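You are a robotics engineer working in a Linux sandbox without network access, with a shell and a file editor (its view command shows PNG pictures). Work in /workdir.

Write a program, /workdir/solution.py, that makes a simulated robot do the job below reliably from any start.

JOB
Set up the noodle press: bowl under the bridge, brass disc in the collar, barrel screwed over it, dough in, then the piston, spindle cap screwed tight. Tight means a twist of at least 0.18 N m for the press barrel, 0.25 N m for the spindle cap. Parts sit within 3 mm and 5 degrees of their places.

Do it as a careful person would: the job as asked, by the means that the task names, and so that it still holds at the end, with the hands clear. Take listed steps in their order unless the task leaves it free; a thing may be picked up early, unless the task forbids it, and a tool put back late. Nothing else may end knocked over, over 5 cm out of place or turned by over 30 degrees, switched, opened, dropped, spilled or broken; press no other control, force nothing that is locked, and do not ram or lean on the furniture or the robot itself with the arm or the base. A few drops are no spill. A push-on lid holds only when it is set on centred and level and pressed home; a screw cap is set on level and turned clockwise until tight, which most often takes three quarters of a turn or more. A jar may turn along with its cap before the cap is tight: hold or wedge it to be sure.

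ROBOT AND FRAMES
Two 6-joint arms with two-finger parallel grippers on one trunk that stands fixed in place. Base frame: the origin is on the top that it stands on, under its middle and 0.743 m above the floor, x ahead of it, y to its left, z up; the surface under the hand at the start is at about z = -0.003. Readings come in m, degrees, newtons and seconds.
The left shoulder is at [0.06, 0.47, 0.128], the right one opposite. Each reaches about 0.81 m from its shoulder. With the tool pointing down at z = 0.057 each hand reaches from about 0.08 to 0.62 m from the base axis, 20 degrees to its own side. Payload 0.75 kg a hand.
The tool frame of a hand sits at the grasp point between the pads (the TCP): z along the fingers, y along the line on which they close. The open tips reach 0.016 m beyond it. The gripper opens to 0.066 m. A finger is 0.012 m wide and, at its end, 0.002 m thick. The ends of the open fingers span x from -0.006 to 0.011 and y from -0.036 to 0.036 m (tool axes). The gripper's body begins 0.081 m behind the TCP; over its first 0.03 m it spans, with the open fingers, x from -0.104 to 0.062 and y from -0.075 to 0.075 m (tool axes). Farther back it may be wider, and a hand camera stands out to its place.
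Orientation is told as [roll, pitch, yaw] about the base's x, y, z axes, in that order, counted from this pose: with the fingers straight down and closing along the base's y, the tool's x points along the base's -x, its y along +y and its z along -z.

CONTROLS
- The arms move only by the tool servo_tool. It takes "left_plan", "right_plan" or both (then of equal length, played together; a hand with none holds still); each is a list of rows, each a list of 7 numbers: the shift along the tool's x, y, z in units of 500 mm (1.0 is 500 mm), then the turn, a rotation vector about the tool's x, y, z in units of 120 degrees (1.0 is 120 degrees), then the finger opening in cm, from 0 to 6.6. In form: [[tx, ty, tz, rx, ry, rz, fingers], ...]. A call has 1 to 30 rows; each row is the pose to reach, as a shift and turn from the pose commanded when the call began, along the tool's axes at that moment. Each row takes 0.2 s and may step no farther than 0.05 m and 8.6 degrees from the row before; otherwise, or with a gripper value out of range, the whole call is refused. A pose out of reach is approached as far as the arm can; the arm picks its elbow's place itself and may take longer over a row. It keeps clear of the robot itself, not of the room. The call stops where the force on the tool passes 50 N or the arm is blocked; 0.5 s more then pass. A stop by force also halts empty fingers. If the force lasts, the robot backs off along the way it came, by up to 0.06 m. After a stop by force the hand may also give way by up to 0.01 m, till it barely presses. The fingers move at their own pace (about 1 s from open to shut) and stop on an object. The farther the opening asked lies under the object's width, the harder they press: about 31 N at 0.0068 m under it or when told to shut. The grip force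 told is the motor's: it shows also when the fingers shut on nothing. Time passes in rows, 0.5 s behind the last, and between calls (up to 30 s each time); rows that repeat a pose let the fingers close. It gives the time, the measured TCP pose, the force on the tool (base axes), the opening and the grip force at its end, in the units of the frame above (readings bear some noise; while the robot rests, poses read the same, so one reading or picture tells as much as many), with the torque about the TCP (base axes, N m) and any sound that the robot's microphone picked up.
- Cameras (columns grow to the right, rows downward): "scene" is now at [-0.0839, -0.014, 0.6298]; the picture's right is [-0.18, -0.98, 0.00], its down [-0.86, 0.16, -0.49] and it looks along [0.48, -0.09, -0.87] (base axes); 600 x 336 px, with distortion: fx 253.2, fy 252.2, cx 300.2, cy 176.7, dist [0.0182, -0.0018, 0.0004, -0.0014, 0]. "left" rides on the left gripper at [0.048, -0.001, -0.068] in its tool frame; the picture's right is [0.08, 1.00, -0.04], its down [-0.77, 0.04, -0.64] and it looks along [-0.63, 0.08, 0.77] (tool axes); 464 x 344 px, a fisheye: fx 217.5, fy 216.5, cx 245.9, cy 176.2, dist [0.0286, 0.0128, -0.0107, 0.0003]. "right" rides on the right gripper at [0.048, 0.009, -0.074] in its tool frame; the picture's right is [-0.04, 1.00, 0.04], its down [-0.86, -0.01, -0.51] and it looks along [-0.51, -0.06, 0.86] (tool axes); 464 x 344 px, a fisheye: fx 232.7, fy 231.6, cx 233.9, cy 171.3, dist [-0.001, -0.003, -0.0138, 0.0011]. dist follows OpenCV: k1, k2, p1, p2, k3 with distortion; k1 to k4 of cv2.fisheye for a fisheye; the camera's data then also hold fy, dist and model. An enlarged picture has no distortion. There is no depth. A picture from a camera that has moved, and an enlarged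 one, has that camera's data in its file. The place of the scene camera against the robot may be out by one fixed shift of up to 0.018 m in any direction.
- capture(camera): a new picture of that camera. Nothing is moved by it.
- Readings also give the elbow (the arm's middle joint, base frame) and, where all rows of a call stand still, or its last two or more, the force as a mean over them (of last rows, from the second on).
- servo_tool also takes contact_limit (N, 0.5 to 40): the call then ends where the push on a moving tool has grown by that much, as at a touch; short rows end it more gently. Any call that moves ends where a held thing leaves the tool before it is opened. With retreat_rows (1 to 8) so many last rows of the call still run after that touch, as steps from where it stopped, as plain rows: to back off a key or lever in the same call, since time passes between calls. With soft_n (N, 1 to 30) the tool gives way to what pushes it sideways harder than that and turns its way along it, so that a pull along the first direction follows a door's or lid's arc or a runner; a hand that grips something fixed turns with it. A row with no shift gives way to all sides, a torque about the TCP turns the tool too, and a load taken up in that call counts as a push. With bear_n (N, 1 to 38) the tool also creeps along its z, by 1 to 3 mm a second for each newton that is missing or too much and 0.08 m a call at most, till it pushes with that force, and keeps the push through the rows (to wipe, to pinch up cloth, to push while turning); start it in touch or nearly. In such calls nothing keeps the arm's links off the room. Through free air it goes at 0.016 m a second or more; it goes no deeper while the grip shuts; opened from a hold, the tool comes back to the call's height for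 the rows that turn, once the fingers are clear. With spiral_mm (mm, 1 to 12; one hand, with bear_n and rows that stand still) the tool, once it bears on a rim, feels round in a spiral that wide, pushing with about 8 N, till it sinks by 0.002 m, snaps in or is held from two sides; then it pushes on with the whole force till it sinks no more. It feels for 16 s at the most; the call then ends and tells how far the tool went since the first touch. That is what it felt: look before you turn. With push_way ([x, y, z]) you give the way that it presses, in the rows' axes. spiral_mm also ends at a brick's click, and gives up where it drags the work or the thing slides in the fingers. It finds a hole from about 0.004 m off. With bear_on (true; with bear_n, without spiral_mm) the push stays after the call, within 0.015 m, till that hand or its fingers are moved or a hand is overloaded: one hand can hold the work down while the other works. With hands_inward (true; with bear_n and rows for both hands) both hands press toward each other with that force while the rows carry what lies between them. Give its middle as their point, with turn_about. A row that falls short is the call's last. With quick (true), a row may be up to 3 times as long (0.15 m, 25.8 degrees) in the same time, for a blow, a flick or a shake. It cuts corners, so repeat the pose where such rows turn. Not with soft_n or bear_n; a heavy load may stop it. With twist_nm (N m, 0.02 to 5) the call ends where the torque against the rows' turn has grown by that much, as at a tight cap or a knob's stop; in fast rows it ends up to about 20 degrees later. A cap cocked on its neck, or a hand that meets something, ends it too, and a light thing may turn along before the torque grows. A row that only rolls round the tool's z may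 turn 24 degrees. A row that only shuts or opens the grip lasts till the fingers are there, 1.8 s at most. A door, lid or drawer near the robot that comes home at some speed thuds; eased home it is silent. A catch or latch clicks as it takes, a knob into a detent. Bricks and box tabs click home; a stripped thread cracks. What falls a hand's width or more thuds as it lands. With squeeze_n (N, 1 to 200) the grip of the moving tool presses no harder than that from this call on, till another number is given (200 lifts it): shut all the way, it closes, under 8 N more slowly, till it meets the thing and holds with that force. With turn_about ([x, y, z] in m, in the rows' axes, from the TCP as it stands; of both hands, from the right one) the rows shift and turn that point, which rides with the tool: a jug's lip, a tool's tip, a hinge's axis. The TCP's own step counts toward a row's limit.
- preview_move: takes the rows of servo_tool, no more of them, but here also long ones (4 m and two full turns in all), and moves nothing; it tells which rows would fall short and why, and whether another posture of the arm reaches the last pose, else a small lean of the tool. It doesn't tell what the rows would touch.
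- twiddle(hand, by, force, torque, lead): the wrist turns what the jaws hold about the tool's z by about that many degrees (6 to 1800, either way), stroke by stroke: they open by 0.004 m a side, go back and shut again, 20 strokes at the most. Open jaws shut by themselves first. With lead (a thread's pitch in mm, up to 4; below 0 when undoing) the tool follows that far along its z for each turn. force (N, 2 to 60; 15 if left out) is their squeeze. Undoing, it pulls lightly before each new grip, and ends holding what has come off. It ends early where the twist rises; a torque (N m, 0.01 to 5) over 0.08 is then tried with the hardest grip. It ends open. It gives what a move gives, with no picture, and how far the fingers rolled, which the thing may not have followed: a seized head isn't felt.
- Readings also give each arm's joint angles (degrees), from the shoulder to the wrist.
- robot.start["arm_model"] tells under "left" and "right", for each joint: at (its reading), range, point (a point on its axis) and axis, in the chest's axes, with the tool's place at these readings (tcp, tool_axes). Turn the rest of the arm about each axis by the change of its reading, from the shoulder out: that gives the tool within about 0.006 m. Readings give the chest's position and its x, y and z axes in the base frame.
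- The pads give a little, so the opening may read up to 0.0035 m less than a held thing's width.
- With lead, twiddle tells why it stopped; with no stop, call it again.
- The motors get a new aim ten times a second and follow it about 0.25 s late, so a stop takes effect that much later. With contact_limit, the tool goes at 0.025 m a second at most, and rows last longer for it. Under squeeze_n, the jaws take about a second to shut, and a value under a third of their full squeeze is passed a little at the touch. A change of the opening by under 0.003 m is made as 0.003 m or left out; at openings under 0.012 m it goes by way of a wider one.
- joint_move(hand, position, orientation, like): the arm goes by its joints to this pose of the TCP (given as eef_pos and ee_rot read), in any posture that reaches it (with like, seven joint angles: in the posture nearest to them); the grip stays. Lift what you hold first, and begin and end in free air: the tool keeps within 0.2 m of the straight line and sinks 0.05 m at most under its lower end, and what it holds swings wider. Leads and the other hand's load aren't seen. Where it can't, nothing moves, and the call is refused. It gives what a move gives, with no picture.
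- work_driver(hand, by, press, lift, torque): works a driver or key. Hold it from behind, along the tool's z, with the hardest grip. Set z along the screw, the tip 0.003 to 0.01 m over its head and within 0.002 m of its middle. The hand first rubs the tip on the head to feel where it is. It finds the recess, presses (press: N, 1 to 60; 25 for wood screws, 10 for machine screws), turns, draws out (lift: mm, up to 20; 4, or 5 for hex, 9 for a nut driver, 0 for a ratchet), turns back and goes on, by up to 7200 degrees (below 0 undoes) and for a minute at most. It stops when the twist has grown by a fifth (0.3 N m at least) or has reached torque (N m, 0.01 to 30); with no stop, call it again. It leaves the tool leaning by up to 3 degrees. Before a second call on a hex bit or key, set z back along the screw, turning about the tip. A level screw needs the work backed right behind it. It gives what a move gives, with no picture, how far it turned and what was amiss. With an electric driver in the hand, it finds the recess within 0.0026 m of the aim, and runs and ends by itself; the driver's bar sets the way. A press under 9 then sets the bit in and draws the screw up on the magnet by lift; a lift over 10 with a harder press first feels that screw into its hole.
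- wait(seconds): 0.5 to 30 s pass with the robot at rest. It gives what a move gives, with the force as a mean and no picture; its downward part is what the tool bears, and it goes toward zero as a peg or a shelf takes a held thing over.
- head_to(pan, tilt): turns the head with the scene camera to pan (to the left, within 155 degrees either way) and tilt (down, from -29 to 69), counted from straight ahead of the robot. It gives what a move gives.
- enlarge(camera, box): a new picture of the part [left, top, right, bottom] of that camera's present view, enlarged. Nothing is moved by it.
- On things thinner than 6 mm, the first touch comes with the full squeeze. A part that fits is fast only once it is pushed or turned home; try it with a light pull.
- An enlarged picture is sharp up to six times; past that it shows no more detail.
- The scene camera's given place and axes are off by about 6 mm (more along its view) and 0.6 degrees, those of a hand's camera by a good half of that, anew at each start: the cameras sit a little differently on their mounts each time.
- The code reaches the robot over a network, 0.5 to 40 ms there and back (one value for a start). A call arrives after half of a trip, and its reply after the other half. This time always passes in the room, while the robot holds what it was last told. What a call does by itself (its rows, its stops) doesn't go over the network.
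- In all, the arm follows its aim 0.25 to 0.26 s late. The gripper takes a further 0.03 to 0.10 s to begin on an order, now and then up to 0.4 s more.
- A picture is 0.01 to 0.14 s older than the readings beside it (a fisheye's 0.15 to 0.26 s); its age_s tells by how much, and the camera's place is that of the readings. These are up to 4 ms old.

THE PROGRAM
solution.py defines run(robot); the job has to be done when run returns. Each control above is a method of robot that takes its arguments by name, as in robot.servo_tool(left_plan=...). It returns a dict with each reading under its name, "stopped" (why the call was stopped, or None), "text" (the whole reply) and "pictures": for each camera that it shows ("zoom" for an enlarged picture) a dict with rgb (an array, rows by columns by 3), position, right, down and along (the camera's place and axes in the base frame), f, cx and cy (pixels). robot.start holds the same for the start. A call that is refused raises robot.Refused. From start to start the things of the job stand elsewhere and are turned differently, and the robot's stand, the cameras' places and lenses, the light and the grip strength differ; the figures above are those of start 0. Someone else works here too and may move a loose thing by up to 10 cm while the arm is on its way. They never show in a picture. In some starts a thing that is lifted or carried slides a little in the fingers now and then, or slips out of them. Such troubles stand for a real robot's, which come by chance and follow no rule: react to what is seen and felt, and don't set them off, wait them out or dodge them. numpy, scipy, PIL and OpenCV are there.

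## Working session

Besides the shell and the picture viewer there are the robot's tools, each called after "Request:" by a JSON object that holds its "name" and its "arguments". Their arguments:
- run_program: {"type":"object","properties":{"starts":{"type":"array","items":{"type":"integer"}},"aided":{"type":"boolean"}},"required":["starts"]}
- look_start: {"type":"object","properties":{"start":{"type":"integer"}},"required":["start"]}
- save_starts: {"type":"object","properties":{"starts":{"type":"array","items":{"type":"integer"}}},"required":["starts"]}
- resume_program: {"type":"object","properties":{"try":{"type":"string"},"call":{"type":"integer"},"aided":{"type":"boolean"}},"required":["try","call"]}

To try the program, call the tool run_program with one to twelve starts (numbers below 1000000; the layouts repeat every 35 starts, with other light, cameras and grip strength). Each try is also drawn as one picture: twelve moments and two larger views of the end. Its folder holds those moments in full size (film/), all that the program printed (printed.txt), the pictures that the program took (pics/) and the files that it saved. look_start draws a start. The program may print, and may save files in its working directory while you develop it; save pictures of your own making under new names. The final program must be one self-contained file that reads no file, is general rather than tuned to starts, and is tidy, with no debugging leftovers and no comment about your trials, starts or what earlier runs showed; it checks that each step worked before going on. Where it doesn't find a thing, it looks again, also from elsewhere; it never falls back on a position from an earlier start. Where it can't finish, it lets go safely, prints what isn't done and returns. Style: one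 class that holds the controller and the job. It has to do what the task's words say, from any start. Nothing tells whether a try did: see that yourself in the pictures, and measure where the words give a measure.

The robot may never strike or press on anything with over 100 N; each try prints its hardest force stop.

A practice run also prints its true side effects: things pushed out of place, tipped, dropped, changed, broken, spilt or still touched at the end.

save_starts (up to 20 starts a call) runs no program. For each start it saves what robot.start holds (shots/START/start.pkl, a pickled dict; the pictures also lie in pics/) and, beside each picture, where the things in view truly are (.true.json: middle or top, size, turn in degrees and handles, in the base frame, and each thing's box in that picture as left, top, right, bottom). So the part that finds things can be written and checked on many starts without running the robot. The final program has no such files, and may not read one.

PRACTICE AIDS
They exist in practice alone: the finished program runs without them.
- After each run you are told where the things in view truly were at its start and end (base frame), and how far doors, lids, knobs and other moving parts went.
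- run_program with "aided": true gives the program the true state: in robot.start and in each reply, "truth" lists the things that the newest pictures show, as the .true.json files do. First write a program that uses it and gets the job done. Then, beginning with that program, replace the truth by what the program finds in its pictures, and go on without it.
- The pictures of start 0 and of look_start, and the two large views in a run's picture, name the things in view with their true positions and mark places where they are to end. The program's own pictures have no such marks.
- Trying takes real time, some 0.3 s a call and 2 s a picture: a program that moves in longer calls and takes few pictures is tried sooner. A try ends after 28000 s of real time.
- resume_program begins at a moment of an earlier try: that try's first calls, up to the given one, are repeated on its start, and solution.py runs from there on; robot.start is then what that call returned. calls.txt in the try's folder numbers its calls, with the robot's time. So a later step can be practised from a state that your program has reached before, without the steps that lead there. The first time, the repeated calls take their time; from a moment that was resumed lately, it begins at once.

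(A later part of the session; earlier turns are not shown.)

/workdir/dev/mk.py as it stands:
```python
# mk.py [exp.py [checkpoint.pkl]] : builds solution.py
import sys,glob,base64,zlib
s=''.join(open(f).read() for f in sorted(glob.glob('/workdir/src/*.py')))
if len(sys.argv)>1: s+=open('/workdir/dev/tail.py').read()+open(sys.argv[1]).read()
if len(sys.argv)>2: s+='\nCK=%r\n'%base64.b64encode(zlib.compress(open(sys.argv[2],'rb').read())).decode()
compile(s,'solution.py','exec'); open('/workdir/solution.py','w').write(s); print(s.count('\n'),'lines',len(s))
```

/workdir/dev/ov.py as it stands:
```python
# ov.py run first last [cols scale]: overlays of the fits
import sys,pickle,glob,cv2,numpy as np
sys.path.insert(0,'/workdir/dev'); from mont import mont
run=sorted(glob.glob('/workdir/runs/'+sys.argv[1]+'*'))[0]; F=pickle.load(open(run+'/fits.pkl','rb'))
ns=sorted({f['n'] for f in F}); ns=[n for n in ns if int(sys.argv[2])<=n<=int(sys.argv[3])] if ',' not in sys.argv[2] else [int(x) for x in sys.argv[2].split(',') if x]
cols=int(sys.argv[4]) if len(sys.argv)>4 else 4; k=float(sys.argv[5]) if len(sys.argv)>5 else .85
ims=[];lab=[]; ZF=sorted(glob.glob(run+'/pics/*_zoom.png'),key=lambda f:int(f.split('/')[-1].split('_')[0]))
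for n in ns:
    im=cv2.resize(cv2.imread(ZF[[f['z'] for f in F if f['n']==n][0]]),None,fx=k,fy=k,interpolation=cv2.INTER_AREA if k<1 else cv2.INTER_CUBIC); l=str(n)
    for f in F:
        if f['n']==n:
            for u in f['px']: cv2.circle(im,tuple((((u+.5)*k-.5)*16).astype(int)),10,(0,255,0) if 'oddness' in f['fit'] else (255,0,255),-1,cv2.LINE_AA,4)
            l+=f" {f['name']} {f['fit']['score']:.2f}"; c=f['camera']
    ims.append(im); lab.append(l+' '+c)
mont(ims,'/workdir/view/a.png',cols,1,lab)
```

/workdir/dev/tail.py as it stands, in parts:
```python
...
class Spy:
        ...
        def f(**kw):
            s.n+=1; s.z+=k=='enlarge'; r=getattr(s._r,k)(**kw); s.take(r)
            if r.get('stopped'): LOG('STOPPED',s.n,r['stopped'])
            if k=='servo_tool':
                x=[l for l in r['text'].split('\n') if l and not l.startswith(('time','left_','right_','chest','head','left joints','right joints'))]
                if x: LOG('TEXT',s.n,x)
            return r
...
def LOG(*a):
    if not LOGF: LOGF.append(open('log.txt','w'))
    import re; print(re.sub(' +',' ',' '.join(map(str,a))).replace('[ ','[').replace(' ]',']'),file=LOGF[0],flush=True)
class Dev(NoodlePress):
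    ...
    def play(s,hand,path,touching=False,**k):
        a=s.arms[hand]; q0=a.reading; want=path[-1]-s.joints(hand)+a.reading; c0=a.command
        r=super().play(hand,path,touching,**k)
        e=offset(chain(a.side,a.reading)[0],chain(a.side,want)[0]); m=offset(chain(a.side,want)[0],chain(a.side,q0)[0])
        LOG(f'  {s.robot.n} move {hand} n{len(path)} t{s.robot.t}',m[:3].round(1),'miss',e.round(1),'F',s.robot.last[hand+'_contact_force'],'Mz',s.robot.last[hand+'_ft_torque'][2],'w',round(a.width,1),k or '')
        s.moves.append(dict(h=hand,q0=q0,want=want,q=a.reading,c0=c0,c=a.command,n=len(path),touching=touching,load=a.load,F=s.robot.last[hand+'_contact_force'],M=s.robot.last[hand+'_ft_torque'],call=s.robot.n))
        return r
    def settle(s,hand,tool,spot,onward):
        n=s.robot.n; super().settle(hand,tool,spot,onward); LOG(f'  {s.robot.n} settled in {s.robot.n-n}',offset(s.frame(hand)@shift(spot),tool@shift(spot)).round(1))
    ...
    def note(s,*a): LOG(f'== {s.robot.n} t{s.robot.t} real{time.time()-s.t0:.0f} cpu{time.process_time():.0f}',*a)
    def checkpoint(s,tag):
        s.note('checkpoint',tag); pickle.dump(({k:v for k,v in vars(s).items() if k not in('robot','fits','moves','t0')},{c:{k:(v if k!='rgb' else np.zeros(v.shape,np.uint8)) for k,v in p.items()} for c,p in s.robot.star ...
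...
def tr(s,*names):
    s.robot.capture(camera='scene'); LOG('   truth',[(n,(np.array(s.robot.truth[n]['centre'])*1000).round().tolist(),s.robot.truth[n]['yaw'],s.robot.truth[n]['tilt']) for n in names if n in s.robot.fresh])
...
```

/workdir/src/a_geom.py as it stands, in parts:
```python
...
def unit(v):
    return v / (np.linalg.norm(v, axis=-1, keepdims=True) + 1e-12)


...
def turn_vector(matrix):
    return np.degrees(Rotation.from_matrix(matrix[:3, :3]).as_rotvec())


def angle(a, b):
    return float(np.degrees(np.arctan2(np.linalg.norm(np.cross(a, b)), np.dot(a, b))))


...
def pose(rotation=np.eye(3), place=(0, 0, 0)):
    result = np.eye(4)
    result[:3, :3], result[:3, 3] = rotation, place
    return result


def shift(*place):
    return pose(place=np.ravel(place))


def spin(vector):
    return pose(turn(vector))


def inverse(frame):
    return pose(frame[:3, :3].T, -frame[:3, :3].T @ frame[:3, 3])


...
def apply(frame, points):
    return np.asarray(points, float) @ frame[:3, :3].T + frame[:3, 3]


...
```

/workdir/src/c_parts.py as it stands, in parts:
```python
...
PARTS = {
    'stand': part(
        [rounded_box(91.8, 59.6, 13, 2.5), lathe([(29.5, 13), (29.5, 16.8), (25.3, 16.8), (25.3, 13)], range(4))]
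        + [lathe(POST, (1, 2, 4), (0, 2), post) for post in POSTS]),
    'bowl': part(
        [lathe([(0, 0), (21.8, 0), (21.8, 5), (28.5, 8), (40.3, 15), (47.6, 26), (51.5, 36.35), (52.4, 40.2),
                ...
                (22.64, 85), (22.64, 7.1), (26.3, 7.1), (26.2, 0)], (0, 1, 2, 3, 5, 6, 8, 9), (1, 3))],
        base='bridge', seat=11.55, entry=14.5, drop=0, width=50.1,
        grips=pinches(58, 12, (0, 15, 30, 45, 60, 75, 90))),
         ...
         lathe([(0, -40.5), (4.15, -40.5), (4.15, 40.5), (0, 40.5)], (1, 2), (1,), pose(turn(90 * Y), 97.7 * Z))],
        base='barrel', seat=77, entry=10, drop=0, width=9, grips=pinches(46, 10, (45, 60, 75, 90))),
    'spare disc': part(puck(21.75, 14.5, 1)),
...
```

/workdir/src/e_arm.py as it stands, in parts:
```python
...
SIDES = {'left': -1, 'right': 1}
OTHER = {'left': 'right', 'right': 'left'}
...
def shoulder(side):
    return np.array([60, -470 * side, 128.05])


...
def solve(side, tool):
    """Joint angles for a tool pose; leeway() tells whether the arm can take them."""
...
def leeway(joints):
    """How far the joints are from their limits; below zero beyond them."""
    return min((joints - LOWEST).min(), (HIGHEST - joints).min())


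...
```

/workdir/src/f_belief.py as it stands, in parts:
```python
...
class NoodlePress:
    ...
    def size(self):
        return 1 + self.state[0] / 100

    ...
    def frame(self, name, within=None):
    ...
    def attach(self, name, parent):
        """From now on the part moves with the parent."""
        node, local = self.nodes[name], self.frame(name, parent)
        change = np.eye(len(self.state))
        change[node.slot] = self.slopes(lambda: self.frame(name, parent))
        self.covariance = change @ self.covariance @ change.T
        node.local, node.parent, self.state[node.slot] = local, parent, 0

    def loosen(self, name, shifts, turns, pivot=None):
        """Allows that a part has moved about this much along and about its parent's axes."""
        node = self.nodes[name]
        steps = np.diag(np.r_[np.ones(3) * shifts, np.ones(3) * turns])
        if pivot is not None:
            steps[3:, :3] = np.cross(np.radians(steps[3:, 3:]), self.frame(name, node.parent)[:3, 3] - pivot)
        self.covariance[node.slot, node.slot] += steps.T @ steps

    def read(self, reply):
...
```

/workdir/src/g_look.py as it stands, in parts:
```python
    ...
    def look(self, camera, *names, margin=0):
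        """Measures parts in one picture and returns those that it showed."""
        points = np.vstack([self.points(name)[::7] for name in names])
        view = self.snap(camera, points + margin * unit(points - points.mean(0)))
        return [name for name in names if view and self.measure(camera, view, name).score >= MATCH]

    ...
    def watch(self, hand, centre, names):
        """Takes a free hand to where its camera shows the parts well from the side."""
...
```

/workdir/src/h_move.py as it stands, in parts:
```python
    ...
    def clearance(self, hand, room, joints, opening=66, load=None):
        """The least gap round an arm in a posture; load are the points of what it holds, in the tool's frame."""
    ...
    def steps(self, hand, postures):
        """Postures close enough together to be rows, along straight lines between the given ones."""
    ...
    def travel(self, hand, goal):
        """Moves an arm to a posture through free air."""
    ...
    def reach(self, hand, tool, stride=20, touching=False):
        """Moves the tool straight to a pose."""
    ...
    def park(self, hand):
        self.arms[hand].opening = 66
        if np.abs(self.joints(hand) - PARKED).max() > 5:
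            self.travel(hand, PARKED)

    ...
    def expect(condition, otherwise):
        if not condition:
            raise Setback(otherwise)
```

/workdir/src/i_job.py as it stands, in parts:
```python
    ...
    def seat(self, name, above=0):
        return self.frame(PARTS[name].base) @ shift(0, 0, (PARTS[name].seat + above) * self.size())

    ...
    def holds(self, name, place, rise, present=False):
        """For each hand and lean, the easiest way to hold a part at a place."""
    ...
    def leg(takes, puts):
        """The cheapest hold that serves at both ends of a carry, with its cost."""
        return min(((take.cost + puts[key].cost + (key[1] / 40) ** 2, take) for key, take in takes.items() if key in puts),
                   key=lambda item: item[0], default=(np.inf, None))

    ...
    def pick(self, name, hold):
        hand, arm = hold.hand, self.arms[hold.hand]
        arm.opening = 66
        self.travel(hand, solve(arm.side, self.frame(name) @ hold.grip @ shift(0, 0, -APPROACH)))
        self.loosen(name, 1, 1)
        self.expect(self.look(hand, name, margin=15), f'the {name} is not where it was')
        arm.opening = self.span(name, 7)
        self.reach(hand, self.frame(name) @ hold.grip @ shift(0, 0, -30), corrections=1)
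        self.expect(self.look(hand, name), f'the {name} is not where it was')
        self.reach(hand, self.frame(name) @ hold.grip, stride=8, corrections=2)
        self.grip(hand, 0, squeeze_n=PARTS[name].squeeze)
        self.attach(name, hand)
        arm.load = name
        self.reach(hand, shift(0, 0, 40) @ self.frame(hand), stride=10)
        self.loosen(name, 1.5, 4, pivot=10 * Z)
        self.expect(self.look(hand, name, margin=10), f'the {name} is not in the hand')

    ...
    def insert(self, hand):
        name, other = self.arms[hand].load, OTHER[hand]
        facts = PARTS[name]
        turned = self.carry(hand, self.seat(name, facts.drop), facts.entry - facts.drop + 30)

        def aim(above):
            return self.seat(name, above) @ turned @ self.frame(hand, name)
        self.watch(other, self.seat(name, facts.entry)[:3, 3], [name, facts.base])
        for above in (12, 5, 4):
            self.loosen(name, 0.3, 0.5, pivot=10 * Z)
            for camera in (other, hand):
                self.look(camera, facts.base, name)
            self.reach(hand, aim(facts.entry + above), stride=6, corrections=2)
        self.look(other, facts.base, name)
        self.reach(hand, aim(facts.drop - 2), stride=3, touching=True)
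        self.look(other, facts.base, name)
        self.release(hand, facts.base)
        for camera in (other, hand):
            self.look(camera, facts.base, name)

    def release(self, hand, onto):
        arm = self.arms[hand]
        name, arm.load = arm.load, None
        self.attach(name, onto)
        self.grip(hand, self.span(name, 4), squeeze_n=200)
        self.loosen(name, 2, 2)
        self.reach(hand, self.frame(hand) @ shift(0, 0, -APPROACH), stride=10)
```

```bash
cd /workdir
python3 - <<'E'
p='/workdir/src/i_job.py'; s=open(p).read()
s=s.replace('''shift(0, 0, -30), corrections=1)
        self.expect(self.look(hand, name), f'the {name} is not where it was')
        self.reach(hand, self.frame(name) @ hold.grip, stride=8, corrections=2)''','''shift(0, 0, -32))
        self.expect(self.look(hand, name), f'the {name} is not where it was')
        tool = self.frame(name) @ hold.grip
        self.settle(hand, tool @ shift(0, 0, -28), 10 * Z, tool[:3, 2])
        self.reach(hand, tool, stride=7)''')
a=s.index("        for above in (12"); b=s.index("        self.release(hand, facts.base)")
s=s[:a]+'''        for above in (10, 4):
            self.loosen(name, 0.3, 0.5, pivot=10 * Z)
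            for camera in (other, hand):
                self.look(camera, facts.base, name)
            if above > 5:
                self.reach(hand, aim(facts.entry + above), stride=8)
        self.settle(hand, aim(facts.entry + 5), self.frame(name, hand)[:3, 3], -self.seat(name)[:3, 2])
        self.look(other, facts.base, name)
        self.reach(hand, aim(facts.drop - 2), stride=4, touching=True)
        self.look(other, facts.base, name)
'''+s[b:]
open(p,'w').write(s)
p='/workdir/src/c_parts.py'; s=open(p).read()
s=s.replace("entry=14.5, drop=0","entry=14.5, drop=4.5").replace("seat=77, entry=10, drop=0","seat=77, entry=10, drop=5")
open(p,'w').write(s)
E
cat > dev/e3.py <<'E'
def main(s):
    s.reach('right',s.frame('right')@shift(0,0,-50))
    for name in ('dough','piston','cap'):
        s.checkpoint(name); f=PARTS[name]
        cost,hold=s.leg(s.holds(name,s.frame(name),40,True),s.holds(name,s.seat(name,f.drop),f.entry-f.drop+30)); s.note(name,cost,hold and hold.hand)
        s.park(OTHER[hold.hand]); s.pick(name,hold); s.insert(hold.hand); LOG(s.frame(name,'barrel')[:3,3]/s.size())
    s.checkpoint('screw')
E
python3 dev/mk.py dev/e3.py runs/014_start0/ck_230_turned.pkl
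```

```text
988 lines 95223
```

Request:
{"name": "resume_program", "arguments": {"try": "014_start0", "call": 230, "aided": true}}

```text
start 0: the program ran to its end; ended at 479 s after 102 calls; force stops 0; side effects: none; picture: runs/016_start0/film.png
truly, at the start (base frame, m): noodle press stand middle [0.188, -0.08, 0.051], turned 43.0 degrees; blue-rimmed bowl middle [0.157, -0.283, 0.028], turned 125.0 degrees; press bridge middle [0.39, -0.171, 0.015], turned 63.0 degrees; brass noodle disc middle [0.457, 0.087, 0.014], turned -85.0 degrees; rice dough roll middle [0.359, 0.248, 0.027], turned 150.0 degrees; green piston middle [0.505, 0.23, 0.018], turned 15.0 degrees; press barrel middle [0.245, 0.125, 0.032], turned 83.0 degrees; spindle cap middle [0.27, 0.309, 0.017], turned -94.0 degrees; blue board middle [0.308, -0.058, 0.002], turned 80.0 degrees; slotted steel disc middle [0.419, 0.003, 0.014], turned 80.0 degrees
truly, at the end (base frame, m): noodle press stand middle [0.188, -0.079, 0.051], turned 43.0 degrees; blue-rimmed bowl middle [0.19, -0.081, 0.041], turned 147.0 degrees; press bridge middle [0.189, -0.079, 0.08], turned 43.0 degrees; press barrel middle [0.189, -0.079, 0.125], turned -51.0 degrees; spindle cap middle [0.189, -0.079, 0.212], turned -12.0 degrees; blue board middle [0.308, -0.057, 0.002], turned 80.0 degrees; slotted steel disc middle [0.419, 0.003, 0.014], turned 80.0 degrees
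truly, parts that move: red gift box left inner wall turns from 90 (shut) to 0 (open) degrees: -0 at the start, -0 to -0 on the way, -0 at the end; red gift box left wall top turns from 90 (shut) to 0 (open) degrees: -0 at the start, -0 to -0 on the way, -0 at the end; red gift box left outer wall turns from 90 (shut) to 0 (open) degrees: -0 at the start, -0 to -0 on the way, -0 at the end; red gift box left back ear turns from 90 (shut) to 0 (open) degrees: 0 at the start, 0 to 0 on the way, 0 at the end; red gift box left lid wing turns from 90 (shut) to 0 (open) degrees: 0 at the start, 0 to 0 on the way, 0 at the end
```

```bash
cd /workdir; cut -c1-150 runs/016_start0/log.txt | grep -v "move .* n2 " | sed 's/ F \[.*//'
```

```text
 231 move right n3 t339.0 [-0.7 -0.3 50.] miss [0.3 -0.8 -3.4 -0.2 -0.1 -0.]
== 231 t339.0 real1 cpu0 checkpoint dough
== 231 t339.0 real1 cpu1 dough 2.820027155471294 left
 232 move right n17 t343.5 [157.1 -361.7 55.8] miss [-0.7 -0.2 -1.1 1.3 0.6 0.2]
 233 move left n18 t347.9 [146.4 249.9 -54.7] miss [0.2 -1.3 1.1 -0.9 0.1 -0.4]
 234 look left dough sc 0.87 sh 1.00 odd 0 d [-0.1 1.7 -0.2 0.1 0.2 0.2] err [0.43 -0.4 1.15] tilt 0.3/0 0.14s
 236 look left dough sc 0.88 sh 1.00 odd 2 d [-0.8 0.3 0.5 0. -0.1 -0.1] err [0.43 -1. 1.08] tilt 0.2/0 0.04s
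 237 settled in 1 [-0.1 -0.2 -0.2 0.2 0.1 -0.2]
 238 move left n4 t352.0 [6. -3.6 -26.7] miss [-1.4 0.2 -1. 0.3 0.1 -0.3]
 239 grip left 0.0 -> 33.099999999999994 0.6
 240 move left n5 t356.4 [0.4 0.3 39.8] miss [-0.8 0.6 -1.1 0. 0. 0.1]
 241 look left dough sc 0.45 sh 0.69 odd 7 d [4.8 0.2 -1.3 -0.2 0.2 1.3] err [0.7 1.54 1.93] tilt 1.4/0 0.14s
 242 move left n18 t360.9 [-171.4 -333.2 150.3] miss [-3.1 -1.8 -4.3 0.9 -0.6 -0.3]
 243 move right n14 t364.6 [-77.4 289.3 -42.5] miss [2.5 -0.8 -4.3 -1. -0.1 -0.2]
 244 look right barrel sc 0.74 sh 1.00 odd 1 d [1.9 1.1 0.7 -0.2 -0. 0.1] err [-1.69 -1.42 -0.23] tilt 0.3/0 0.20s
 244 look right dough sc 0.55 sh 0.86 odd 18 d [-2.4 -4.8 -4.3 0.7 -1.6 1.6] err [-2.78 -2.18 -0.82] tilt 0.9/1 0.14s
 245 look left barrel sc 0.68 sh 0.78 odd 50 d [-5.5 -0.3 0.8 0.4 -0.8 0.1] err [-5.09 -4.06 -0.76] tilt 0.6/0 0.06s
 245 look left dough sc 0.40 sh 0.66 odd 1 d [0.4 0. -0. 0.1 0.4 0.5] err [-2.78 -2.19 -0.81] tilt 0.7/1 0.05s
 246 move left n3 t366.5 [3.3 2.2 -16.2] miss [2.9 -0.3 -6.9 0.7 -0. -0.1]
 247 look right barrel sc 0.74 sh 0.84 odd 48 d [0.3 4.5 2.3 -1.1 -0.3 -0.1] err [-1.45 -1.83 -0.51] tilt 0.2/0 0.05s
 247 look right dough sc 0.44 sh 0.85 odd 9 d [-1.4 -1.7 -2.2 -0. -0.1 0.7] err [-3.24 -2.98 -0.5] tilt 1.2/1 0.05s
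 248 look left barrel sc 0.47 sh 0.76 odd 72 d [-4.5 -2. -1.4 1.8 -2.8 2.4] err [-5.57 -3.13 -1.13] tilt 1.8/0 0.05s
 248 look left dough sc 0.40 sh 0.65 odd 2 d [0.8 0.2 -0.9 -0.1 0.4 0.5] err [-3.25 -2.88 -0.5] tilt 1.1/1 0.05s
 255 settled in 7 [-0.9 -1.4 -5.2 0.4 0. -0.3]
 256 look right barrel sc 0.75 sh 0.79 odd 67 d [-0. 5.4 0.4 -5.1 -3.1 1.7] err [-1.28 -1.45 -0.41] tilt 0.3/0 0.05s
 256 look right dough sc 0.50 sh 0.73 odd 2 d [-0.7 -0.5 -0.7 0.2 -0.1 0.5] err [-2.97 -2.98 -0.94] tilt 2.2/2 0.05s
 257 move left n6 t376.9 [4.5 6.6 -19.9] miss [-0.9 -0.5 3.1 -0.7 -0.1 0.3]
 258 look right barrel sc 0.71 sh 0.81 odd 14 d [0.4 -0.3 0.6 -0.5 1.2 0.8] err [-1.13 -1.45 -0.18] tilt 0.6/0 0.05s
 258 look right dough sc 0.42 sh 0.58 odd 7 d [0.6 2.7 1.9 0. 0.7 -0.4] err [0.44 -0.89 -0.91] tilt 0.8/1 0.05s
 259 grip left 46.9 -> 46.699999999999996 0.2
 260 move left n6 t380.3 [-6.7 13. 53.] miss [0.3 1.2 4.8 -0.7 -0.2 0.2]
 261 look right barrel sc 0.69 sh 0.81 odd 34 d [0.4 0.9 1.3 0.1 1.3 0.5] err [-1.26 -2.28 -0.35] tilt 1.9/0 0.05s
 261 look right dough sc 0.23 sh 0.82 odd -1 d [-11.9 -0.1 1.6 -0.7 3.9 1.2] err [-0.02 -2.36 51.01] tilt 0.6/0 0.16s
 262 look left barrel sc 0.79 sh 0.76 odd 11 d [0.1 0.3 0.9 -1.5 -0. -0.2] err [-1.52 -1.5 -1.71] tilt 0.9/0 0.20s
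 262 look left dough sc 0.43 sh 1.00 odd 28 d [-0.3 -6.8 -9.8 0.1 1.6 1.7] err [-7.69 8.31 49.57] tilt 2.6/0 0.18s
[4.76 11.63 68.18]
== 262 t380.3 real51 cpu3 checkpoint piston
== 262 t380.3 real51 cpu4 piston 1.4417709207937162 left
 263 move right n14 t384.8 [75.3 -287.7 48.1] miss [-3.6 0.8 -1.4 0.9 0. 0.2]
 264 move left n18 t389.2 [308.7 303.3 -153.9] miss [-2.6 -3.7 -1.7 -1.5 0.6 0.1]
 265 look left piston sc 0.72 sh 1.00 odd 0 d [-1.9 0.5 1.3 0.1 0.1 0.1] err [0.37 -1.88 -0.22] tilt 0.3/0 0.14s
 267 look left piston sc 0.76 sh 1.00 odd 1 d [0.5 -0. 0.4 0. 0. 0.] err [0.71 -1.68 -0.34] tilt 0.3/0 0.04s
 271 settled in 4 [0.2 0.1 -0.7 -0. 0.4 0.1]
 272 move left n4 t396.7 [5.9 -3.8 -26.3] miss [-0.4 0.7 -0.8 0.1 0.1 -0.]
 273 grip left 0.0 -> 40.7 30.3
 274 move left n5 t400.0 [0.2 0.3 39.9] miss [1. -0.5 -2.5 0.2 0.1 0.]
 275 look left piston sc 0.77 sh 0.77 odd 0 d [0.1 0.2 -0. -0. -0.2 -0.2] err [0.84 -2.96 0.35] tilt 0.3/0 0.16s
 276 move left n18 t404.6 [-315.5 -310.6 151.5] miss [-5.7 -0.8 -3. 0.6 -1.2 -0.5]
 277 move right n24 t410.3 [-162. 272.6 -21.6] miss [5.2 -1.6 -0.1 -0.3 -0.9 -0.2]
 278 look right barrel sc 0.69 sh 0.62 odd 9 d [-1.6 2.4 0.6 0.7 -0.1 -0.5] err [-1.89 -1.88 -0.96] tilt 0.8/0 0.19s
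 278 look right piston sc 0.75 sh 0.86 odd 1 d [0. -0.7 1.1 0.1 0. 0.2] err [-1.37 -1.82 -1.39] tilt 1.5/2 0.15s
 279 look left barrel sc 0.70 sh 0.53 odd 1 d [0.9 0. -0.5 -0.3 0.3 0.3] err [-1.85 -1.84 -0.89] tilt 0.7/0 0.05s
 279 look left piston sc 0.72 sh 0.78 odd 0 d [-0.1 0.1 -0.1 0.2 0. 0.] err [-1.65 -2.15 -1.25] tilt 1.5/2 0.05s
 280 move left n3 t412.1 [5.5 1.1 -17.2] miss [2.9 0.3 -6.9 0.6 0. 0.4]
 281 look right barrel sc 0.62 sh 0.56 odd 14 d [-0.2 -0.5 0.6 -1.2 -0.4 -0.2] err [-1.63 -1.64 -1.21] tilt 0.8/0 0.05s
 281 look right piston sc 0.78 sh 0.81 odd 1 d [0.6 0.4 0.3 0. -0. -0.] err [-1.81 -1.75 -0.8] tilt 1.2/1 0.05s
 282 look left barrel sc 0.64 sh 0.46 odd 0 d [-0.2 0.5 -0.5 -0.3 0.1 -0.1] err [-1.58 -1.66 -1.23] tilt 0.8/0 0.05s
 282 look left piston sc 0.68 sh 0.60 odd 0 d [0.1 -0.1 0. 0.3 -0. 0.] err [-1.73 -1.75 -0.78] tilt 1.3/1 0.05s
 289 settled in 7 [0.3 0.4 -0.4 0.1 0.6 -0.2]
 290 look right barrel sc 0.62 sh 0.57 odd 1 d [-0.2 0.2 0.3 -0.6 -0.2 -0.1] err [-1.54 -1.64 -1.28] tilt 0.8/0 0.05s
 290 look right piston sc 0.79 sh 0.83 odd 0 d [-0.1 -0.4 0.2 0. 0. 0.1] err [-1.66 -0.84 -1.21] tilt 1.2/1 0.05s
 291 move left n5 t422.4 [-0.9 -0.2 -17.5] miss [0.9 0.5 4.2 -0.3 -0.1 0.1]
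 292 look right barrel sc 0.62 sh 0.54 odd 5 d [-0. 0.1 0.5 -0.9 -0.3 0.1] err [-1.46 -1.57 -1.37] tilt 0.9/0 0.05s
 292 look right piston sc 0.68 sh 0.39 odd 0 d [-0. 0.1 -0.1 0.2 0. -0.1] err [-1.33 -1.82 -0.43] tilt 0.4/0 0.05s
 293 grip left 50.2 -> 50.5 0.1
 294 move left n6 t425.8 [-2.4 13.4 53.2] miss [-0.2 -1.5 1.2 -0.3 -0.3 -0.1]
 295 look right barrel sc 0.59 sh 0.57 odd 3 d [0.3 0.3 0.2 -0.8 -0.2 0.] err [-1.42 -1.56 -1.45] tilt 0.9/0 0.05s
 295 look right piston sc 0.42 sh 0.81 odd 40 d [-1.5 -9.4 -9.6 -1.5 0.1 -1.1] err [-0.08 -10.51 8.64] tilt 1.9/0 0.15s
 296 look left barrel sc 0.69 sh 0.54 odd 1 d [-0.1 1. -0.6 -0.5 0.2 0.1] err [-1.43 -1.55 -1.46] tilt 0.9/0 0.18s
 296 look left piston sc 0.46 sh 0.34 odd 13 d [1.6 -5.2 -2.8 0.5 0.5 0.9] err [0.96 -5.47 6.6] tilt 2.6/0 0.13s
[-0.27 -3.73 65.39]
== 296 t425.8 real102 cpu6 checkpoint cap
== 296 t425.8 real102 cpu6 cap 3.2137869866850934 left
 297 move right n25 t432.5 [161.2 -272.1 23.2] miss [-1. 1.8 -3.8 0.4 1.2 -0.1]
 298 move left n25 t438.3 [43.4 378.4 -176.2] miss [-1.2 -0.8 3.1 -1.4 -0.1 0.3]
 299 look left cap sc 0.62 sh 1.00 odd 14 d [-0.4 1.1 -2.1 1.1 9.5 -0.1] err [-0.62 -0.85 0.69] tilt 102.4/101 0.19s
 301 look left cap sc 0.59 sh 0.82 odd 2 d [-0.2 -0.2 0.1 0.1 0.7 -0.4] err [-0.58 -1.14 0.66] tilt 102.4/101 0.18s
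 308 settled in 7 [0.2 0.5 -1.1 -0.2 -0.4 0.1]
 309 move left n4 t449.5 [17.8 -4.3 -19.5] miss [0.8 -0.9 1.6 -0.5 -0.2 -0.1]
 310 grip left 0.0 -> 8.0 30.7
 311 move left n5 t452.6 [1. 0.2 40.2] miss [-1.5 1.1 -0.3 -0.3 0.3 0.3]
 312 look left cap sc 0.58 sh 0.54 odd 2 d [2.1 -1.3 0.7 -0.8 -0.6 -0.3] err [-0.18 -1.06 0.83] tilt 101.2/100 0.18s
 313 move left n23 t458.4 [-79.2 -383.3 179.7] miss [0.4 -1.7 -8.6 1.3 -0.5 -0.3]
 314 move right n25 t464.3 [-165.4 271.9 -18.7] miss [-0. -2.5 -2.8 -0.5 -1.2 0.1]
 315 look right barrel sc 0.75 sh 0.65 odd 14 d [-1.2 1.6 0. 1.1 0. -0.4] err [-1.54 -1.86 -1.3] tilt 0.8/0 0.19s
 315 look right cap sc 0.68 sh 0.93 odd 9 d [-0. -1.2 -2.4 2. 2.4 0.6] err [-0.33 -1.41 -1.79] tilt 1.1/1 0.06s
 316 look left barrel sc 0.00 err [-1.58 -1.62 -1.08] tilt 0.8/0 0.03s
 316 look left cap sc 0.49 sh 0.49 odd 7 d [0. 0.4 -1.2 1.5 0.1 0.2] err [-0.36 -1.28 -1.51] tilt 1.5/1 0.06s
 318 look right barrel sc 0.78 sh 0.52 odd 7 d [0.2 0. -1.2 1. 0.1 -0.1] err [-1.72 -1.66 -0.8] tilt 0.8/0 0.05s
 318 look right cap sc 0.71 sh 0.93 odd 4 d [0.4 -0. -2. 1.2 -0.2 -0.] err [-1.05 -1.45 -1.31] tilt 0.8/1 0.06s
 319 look left barrel sc 0.00 err [-1.69 -1.58 -0.73] tilt 0.8/0 0.03s
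 319 look left cap sc 0.50 sh 0.48 odd 7 d [0. 0.4 -1.2 1.6 0. 0.1] err [-1.09 -1.34 -1.06] tilt 0.9/1 0.06s
 325 settled in 6 [0.3 -0.4 -1. -0. 0. -0.1]
 326 look right barrel sc 0.78 sh 0.46 odd 5 d [0.3 -0.1 -0.8 1. 0.1 0.] err [-1.78 -1.55 -0.48] tilt 0.7/0 0.05s
 326 look right cap sc 0.69 sh 0.90 odd 3 d [0.5 0. -1.2 1. -0. 0.2] err [-1.37 -2.1 -0.62] tilt 0.7/0 0.06s
 327 move left n3 t474.6 [-0.2 0.6 -10.4] miss [-1.1 -0.7 6.3 -0.8 0.2 -0.2]
 328 look right barrel sc 0.82 sh 0.37 odd 3 d [-0.1 -0.2 -0.3 0.1 0. 0.4] err [-1.73 -0.53 -0.41] tilt 0.7/1 0.05s
 328 look right cap sc 0.68 sh 0.88 odd 1 d [-0. 0.3 -0.7 0.3 -0.1 -0.1] err [-1.68 -1.31 -0.34] tilt 0.4/1 0.06s
 329 grip left 16.7 -> 17.1 0.0
 330 move left n6 t478.8 [12. 45.4 28.4] miss [-2.3 0.1 3.4 -0.2 0.3 -0.2]
 331 look right barrel sc 0.81 sh 0.37 odd 1 d [0.3 -0.2 -0. 0.3 0. -0.] err [-1.74 -1.51 -0.4] tilt 0.7/0 0.06s
 331 look right cap sc 0.66 sh 0.92 odd 8 d [-0.8 -5.8 -0.1 0.8 1.7 0.1] err [-1.7 -2.32 -0.82] tilt 1.2/0 0.23s
 332 look left barrel sc 0.00 err [-1.74 -1.5 -0.4] tilt 0.7/0 0.12s
 332 look left cap sc 0.62 sh 0.49 odd 6 d [-0. 0.7 -2.3 1.4 -0. 0.] err [-1.59 -1.75 -0.68] tilt 0.6/0 0.20s
[-0.51 -0.09 81.31]
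== 332 t478.8 real157 cpu9 checkpoint screw
== 332 t478.8 real157 cpu9 end
```

```bash
cd /workdir; python3 dev/ov.py 016 236,241,244,245,258,262,282,296,301,312,318,331 0 4
```

```text
(no output)
```

View /workdir/view/a.png

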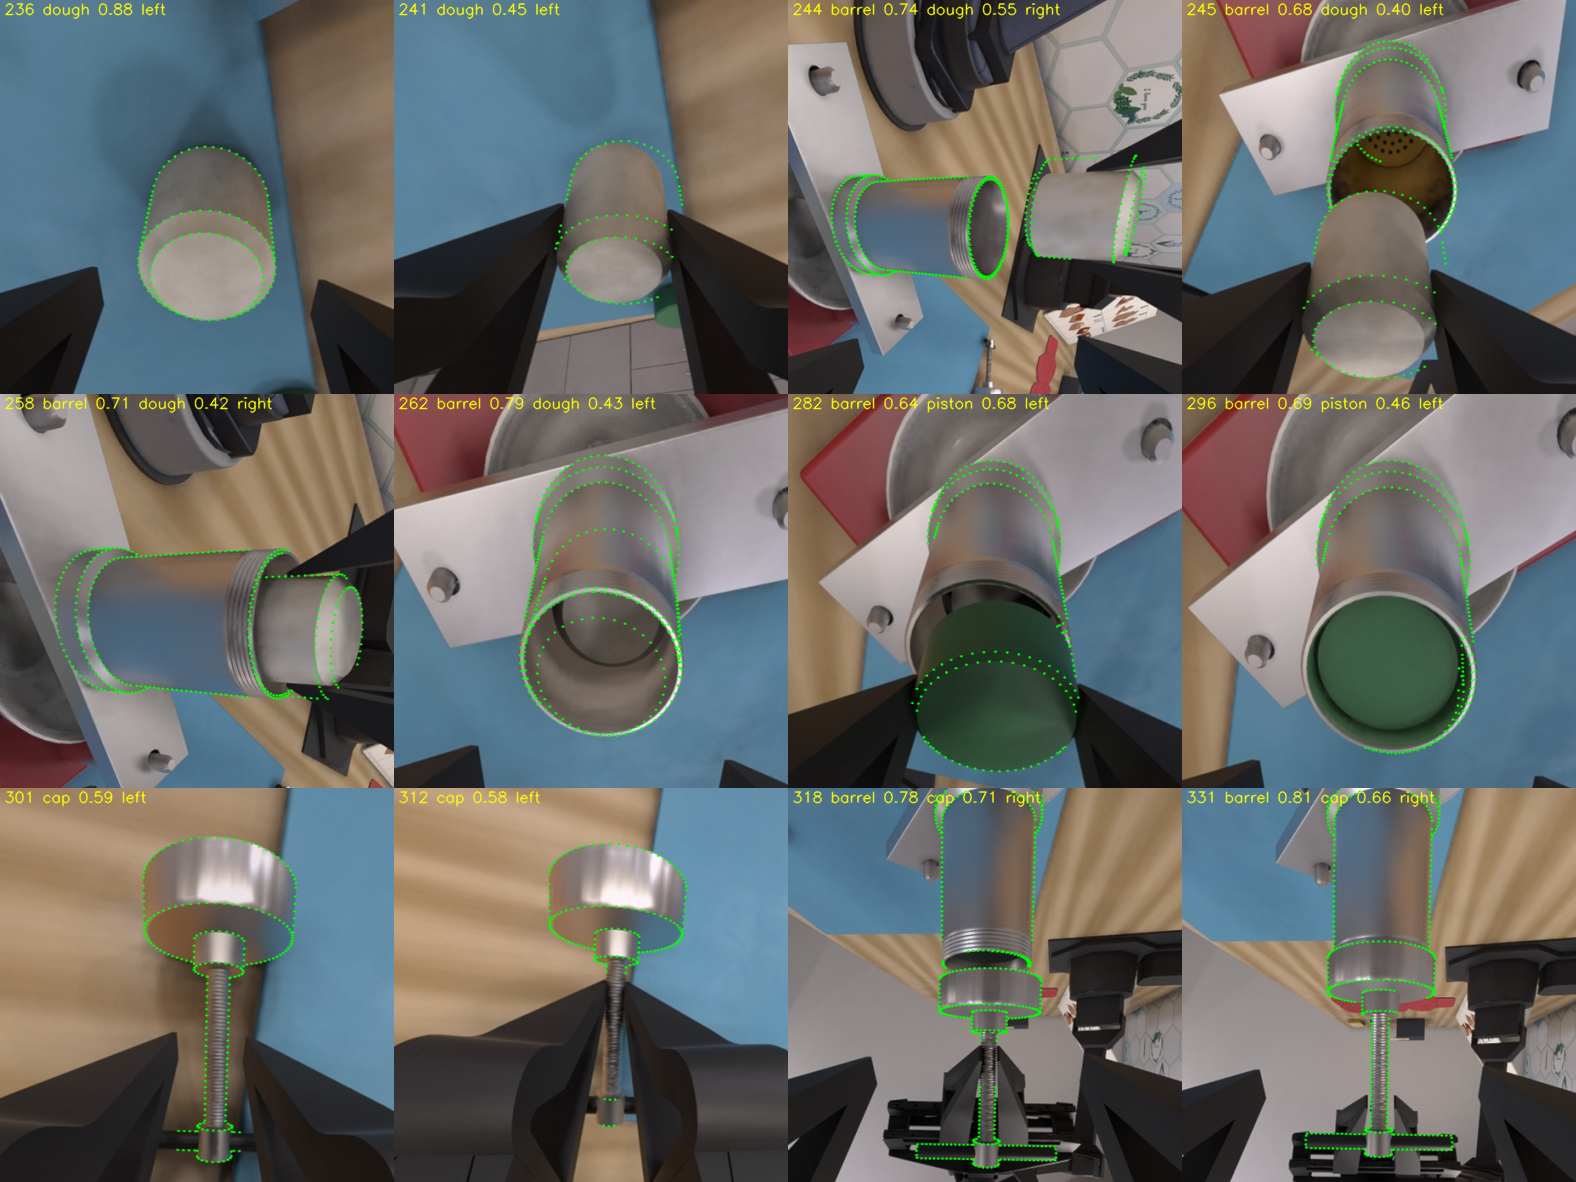

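```bash
cd /workdir
cat > src/j_screw.py <<'E'

    # ------------------------------------------------------------ screwing

    def plan_stroke(self, name):
        """The hand and the grips, 6 degrees apart, of the best clockwise stroke on a part that stands on its thread.

        The barrel is pinched, so a leaning hand swings round it. The cap's bar is only driven by the fingers' edges,
        so a leaning hand just rolls.
        """
        place, rated = self.frame(name), []
        centre = shift(0, 0, PARTS[name].turned_at * self.size())
        for hand in SIDES:
            room = self.room(hand, but=[name], partner=False)
            x, y, _ = -apply(inverse(place), shoulder(SIDES[hand]))
            for lean in (0, 10, 20, 30):
                tilt, run, before = spin((180 - lean) * Y), [], None
                for step in range(0, 720, 6):
                    if name == 'cap':
                        grip = centre @ spin(np.degrees(np.arctan2(y, x)) * Z) @ tilt @ spin(step * Z)
                    else:
                        grip = centre @ spin(-step * Z) @ tilt
                    joints, back = (solve(SIDES[hand], place @ grip @ shift(0, 0, -d)) for d in (0, 28))
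                    if min(leeway(joints), leeway(back)) < 0 or self.clearance(hand, room, joints) < 5:
                        run = []
                        continue
                    run = run + [grip] if run and np.abs(joints - before).max() < 20 else [grip]
                    before = joints
                    rated.append((len(run) - lean / 2, hand, run))
        self.expect(rated, f'the {name} is out of reach')
        return max(rated, key=lambda item: item[0])[1:]
E
python3 - <<'E'
p='/workdir/src/c_parts.py'; s=open(p).read()
s=s.replace("drop=4.5, width=50.1,","drop=4.5, width=50.1, turned_at=82,").replace("seat=77, entry=10, drop=5, width=9, ","seat=76.8, entry=10.2, drop=4.5, width=9, turned_at=100,\n        ")
open(p,'w').write(s)
E
cat > dev/e3.py <<'E'
def main(s):
    name='cap'; h,G=s.plan_stroke(name); o=OTHER[h]; s.note(h,len(G),angle(G[0][:3,2],-Z))
    L=20
    x,y,_=-apply(inverse(s.frame(name)),shoulder(SIDES[h])); c=G[0][:3,3]; K=shift(c)@spin(-L*np.cross(Z,unit(np.array([x,y,0]))))@shift(-c)
    G=[s.frame(name,'barrel')@K@g for g in G]
    s.park(o); first=True
    for k in range(7):
        bar=s.frame(name,'barrel')[:3,0]; i=min(range(30),key=lambda i:abs(G[i][:3,1]@bar))
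        def tool(j): return pose((s.frame('barrel')@G[j])[:3,:3],apply(s.frame(name),[0,0,100*s.size()]))
        s.arms[h].opening=26
        if first: s.travel(h,solve(SIDES[h],tool(i)@shift(0,0,-40))); s.watch(o,s.frame(name)[:3,3],[name,'barrel']); first=False
        s.play(h,s.steps(h,[s.joints(h),solve(SIDES[h],tool(i)@shift(0,0,-28))]))
        s.look(o,'bridge','barrel',name); s.look(h,name); LOG(s.frame(name,'barrel')[:3,3]/s.size(),s.robot.truth[name]['yaw'],s.robot.truth['stand']['yaw'])
        s.settle(h,tool(i)@shift(0,0,-28),10*Z,tool(i)[:3,2]); s.reach(h,tool(i),stride=7); A=s.frame(h)
        if k==4: s.checkpoint('last')
        for a in range(i,len(G),12):
            r=s.play(h,[solve(SIDES[h],tool(j)) for j in range(a,min(a+12,len(G)))],touching=True,twist_nm=.38); tr(s,name,'stand')
            if r: break
        done=turn_vector(inverse(A)@s.frame(h))[2]%360
        if r: s.reach(h,s.frame(h)@spin(-15*Z))
        s.reach(h,s.frame(h)@shift(0,0,-30),stride=10)
        s.attach(name,'barrel'); s.nodes[name].local=s.nodes[name].local@spin(-(done-35)*Z)@shift(0,0,-done/180); s.loosen(name,[.1,.1,.5],[.2,.2,10]); s.loosen('stand',1,1); s.loosen('bridge',.5,.5)
        s.look(o,'bridge','barrel',name); s.look(h,name)
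        if r: break
    LOG(s.frame(name,'barrel')[:3,3]/s.size(),s.robot.truth[name]['yaw']); s.park(o); s.park(h)
E
python3 dev/mk.py dev/e3.py runs/016_start0/ck_332_screw.pkl
```

```text
1037 lines 120455
```

Request:
{"name": "resume_program", "arguments": {"try": "016_start0", "call": 332, "aided": true}}

```text
start 0: the program ran to its end; ended at 630 s after 101 calls; force stops 0; side effects: the hand isn't clear of np cap; picture: runs/017_start0/film.png
truly, at the start (base frame, m): noodle press stand middle [0.188, -0.08, 0.051], turned 43.0 degrees; blue-rimmed bowl middle [0.157, -0.283, 0.028], turned 125.0 degrees; press bridge middle [0.39, -0.171, 0.015], turned 63.0 degrees; brass noodle disc middle [0.457, 0.087, 0.014], turned -85.0 degrees; rice dough roll middle [0.359, 0.248, 0.027], turned 150.0 degrees; green piston middle [0.505, 0.23, 0.018], turned 15.0 degrees; press barrel middle [0.245, 0.125, 0.032], turned 83.0 degrees; spindle cap middle [0.27, 0.309, 0.017], turned -94.0 degrees; blue board middle [0.308, -0.058, 0.002], turned 80.0 degrees; slotted steel disc middle [0.419, 0.003, 0.014], turned 80.0 degrees
truly, at the end (base frame, m): noodle press stand middle [0.188, -0.079, 0.051], turned 42.0 degrees; blue-rimmed bowl middle [0.19, -0.081, 0.041], turned 147.0 degrees; press bridge middle [0.189, -0.079, 0.08], turned 42.0 degrees; press barrel middle [0.189, -0.079, 0.125], turned -52.0 degrees; spindle cap middle [0.189, -0.079, 0.207], turned -106.0 degrees; blue board middle [0.308, -0.057, 0.002], turned 80.0 degrees; slotted steel disc middle [0.419, 0.003, 0.014], turned 80.0 degrees
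truly, parts that move: red gift box left inner wall turns from 90 (shut) to 0 (open) degrees: -0 at the start, -0 to -0 on the way, -0 at the end; red gift box left wall top turns from 90 (shut) to 0 (open) degrees: -0 at the start, -0 to -0 on the way, -0 at the end; red gift box left outer wall turns from 90 (shut) to 0 (open) degrees: -0 at the start, -0 to -0 on the way, -0 at the end; red gift box left back ear turns from 90 (shut) to 0 (open) degrees: 0 at the start, 0 to 0 on the way, 0 at the end; red gift box left lid wing turns from 90 (shut) to 0 (open) degrees: 0 at the start, 0 to 0 on the way, 0 at the end; red gift box back wall turns from 90 (shut) to 0 (open) degrees: -0 at the start, -0 to -0 on the way, -0 at the end
Traceback (most recent call last):
  File "solution.py", line 1008, in run
    try: main(s)
         ~~~~^^^
  File "solution.py", line 1030, in main
    if r: s.reach(h,s.frame(h)@spin(-15*Z))
          ~~~~~~~^^^^^^^^^^^^^^^^^^^^^^^^^^
  File "solution.py", line 758, in reach
    self.expect(not self.play(hand, path, touching), 'a move was stopped')
    ~~~~~~~~~~~^^^^^^^^^^^^^^^^^^^^^^^^^^^^^^^^^^^^^^^^^^^^^^^^^^^^^^^^^^^
  File "solution.py", line 798, in expect
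    raise Setback(otherwise)
<run_path>.Setback: a move was stopped
```

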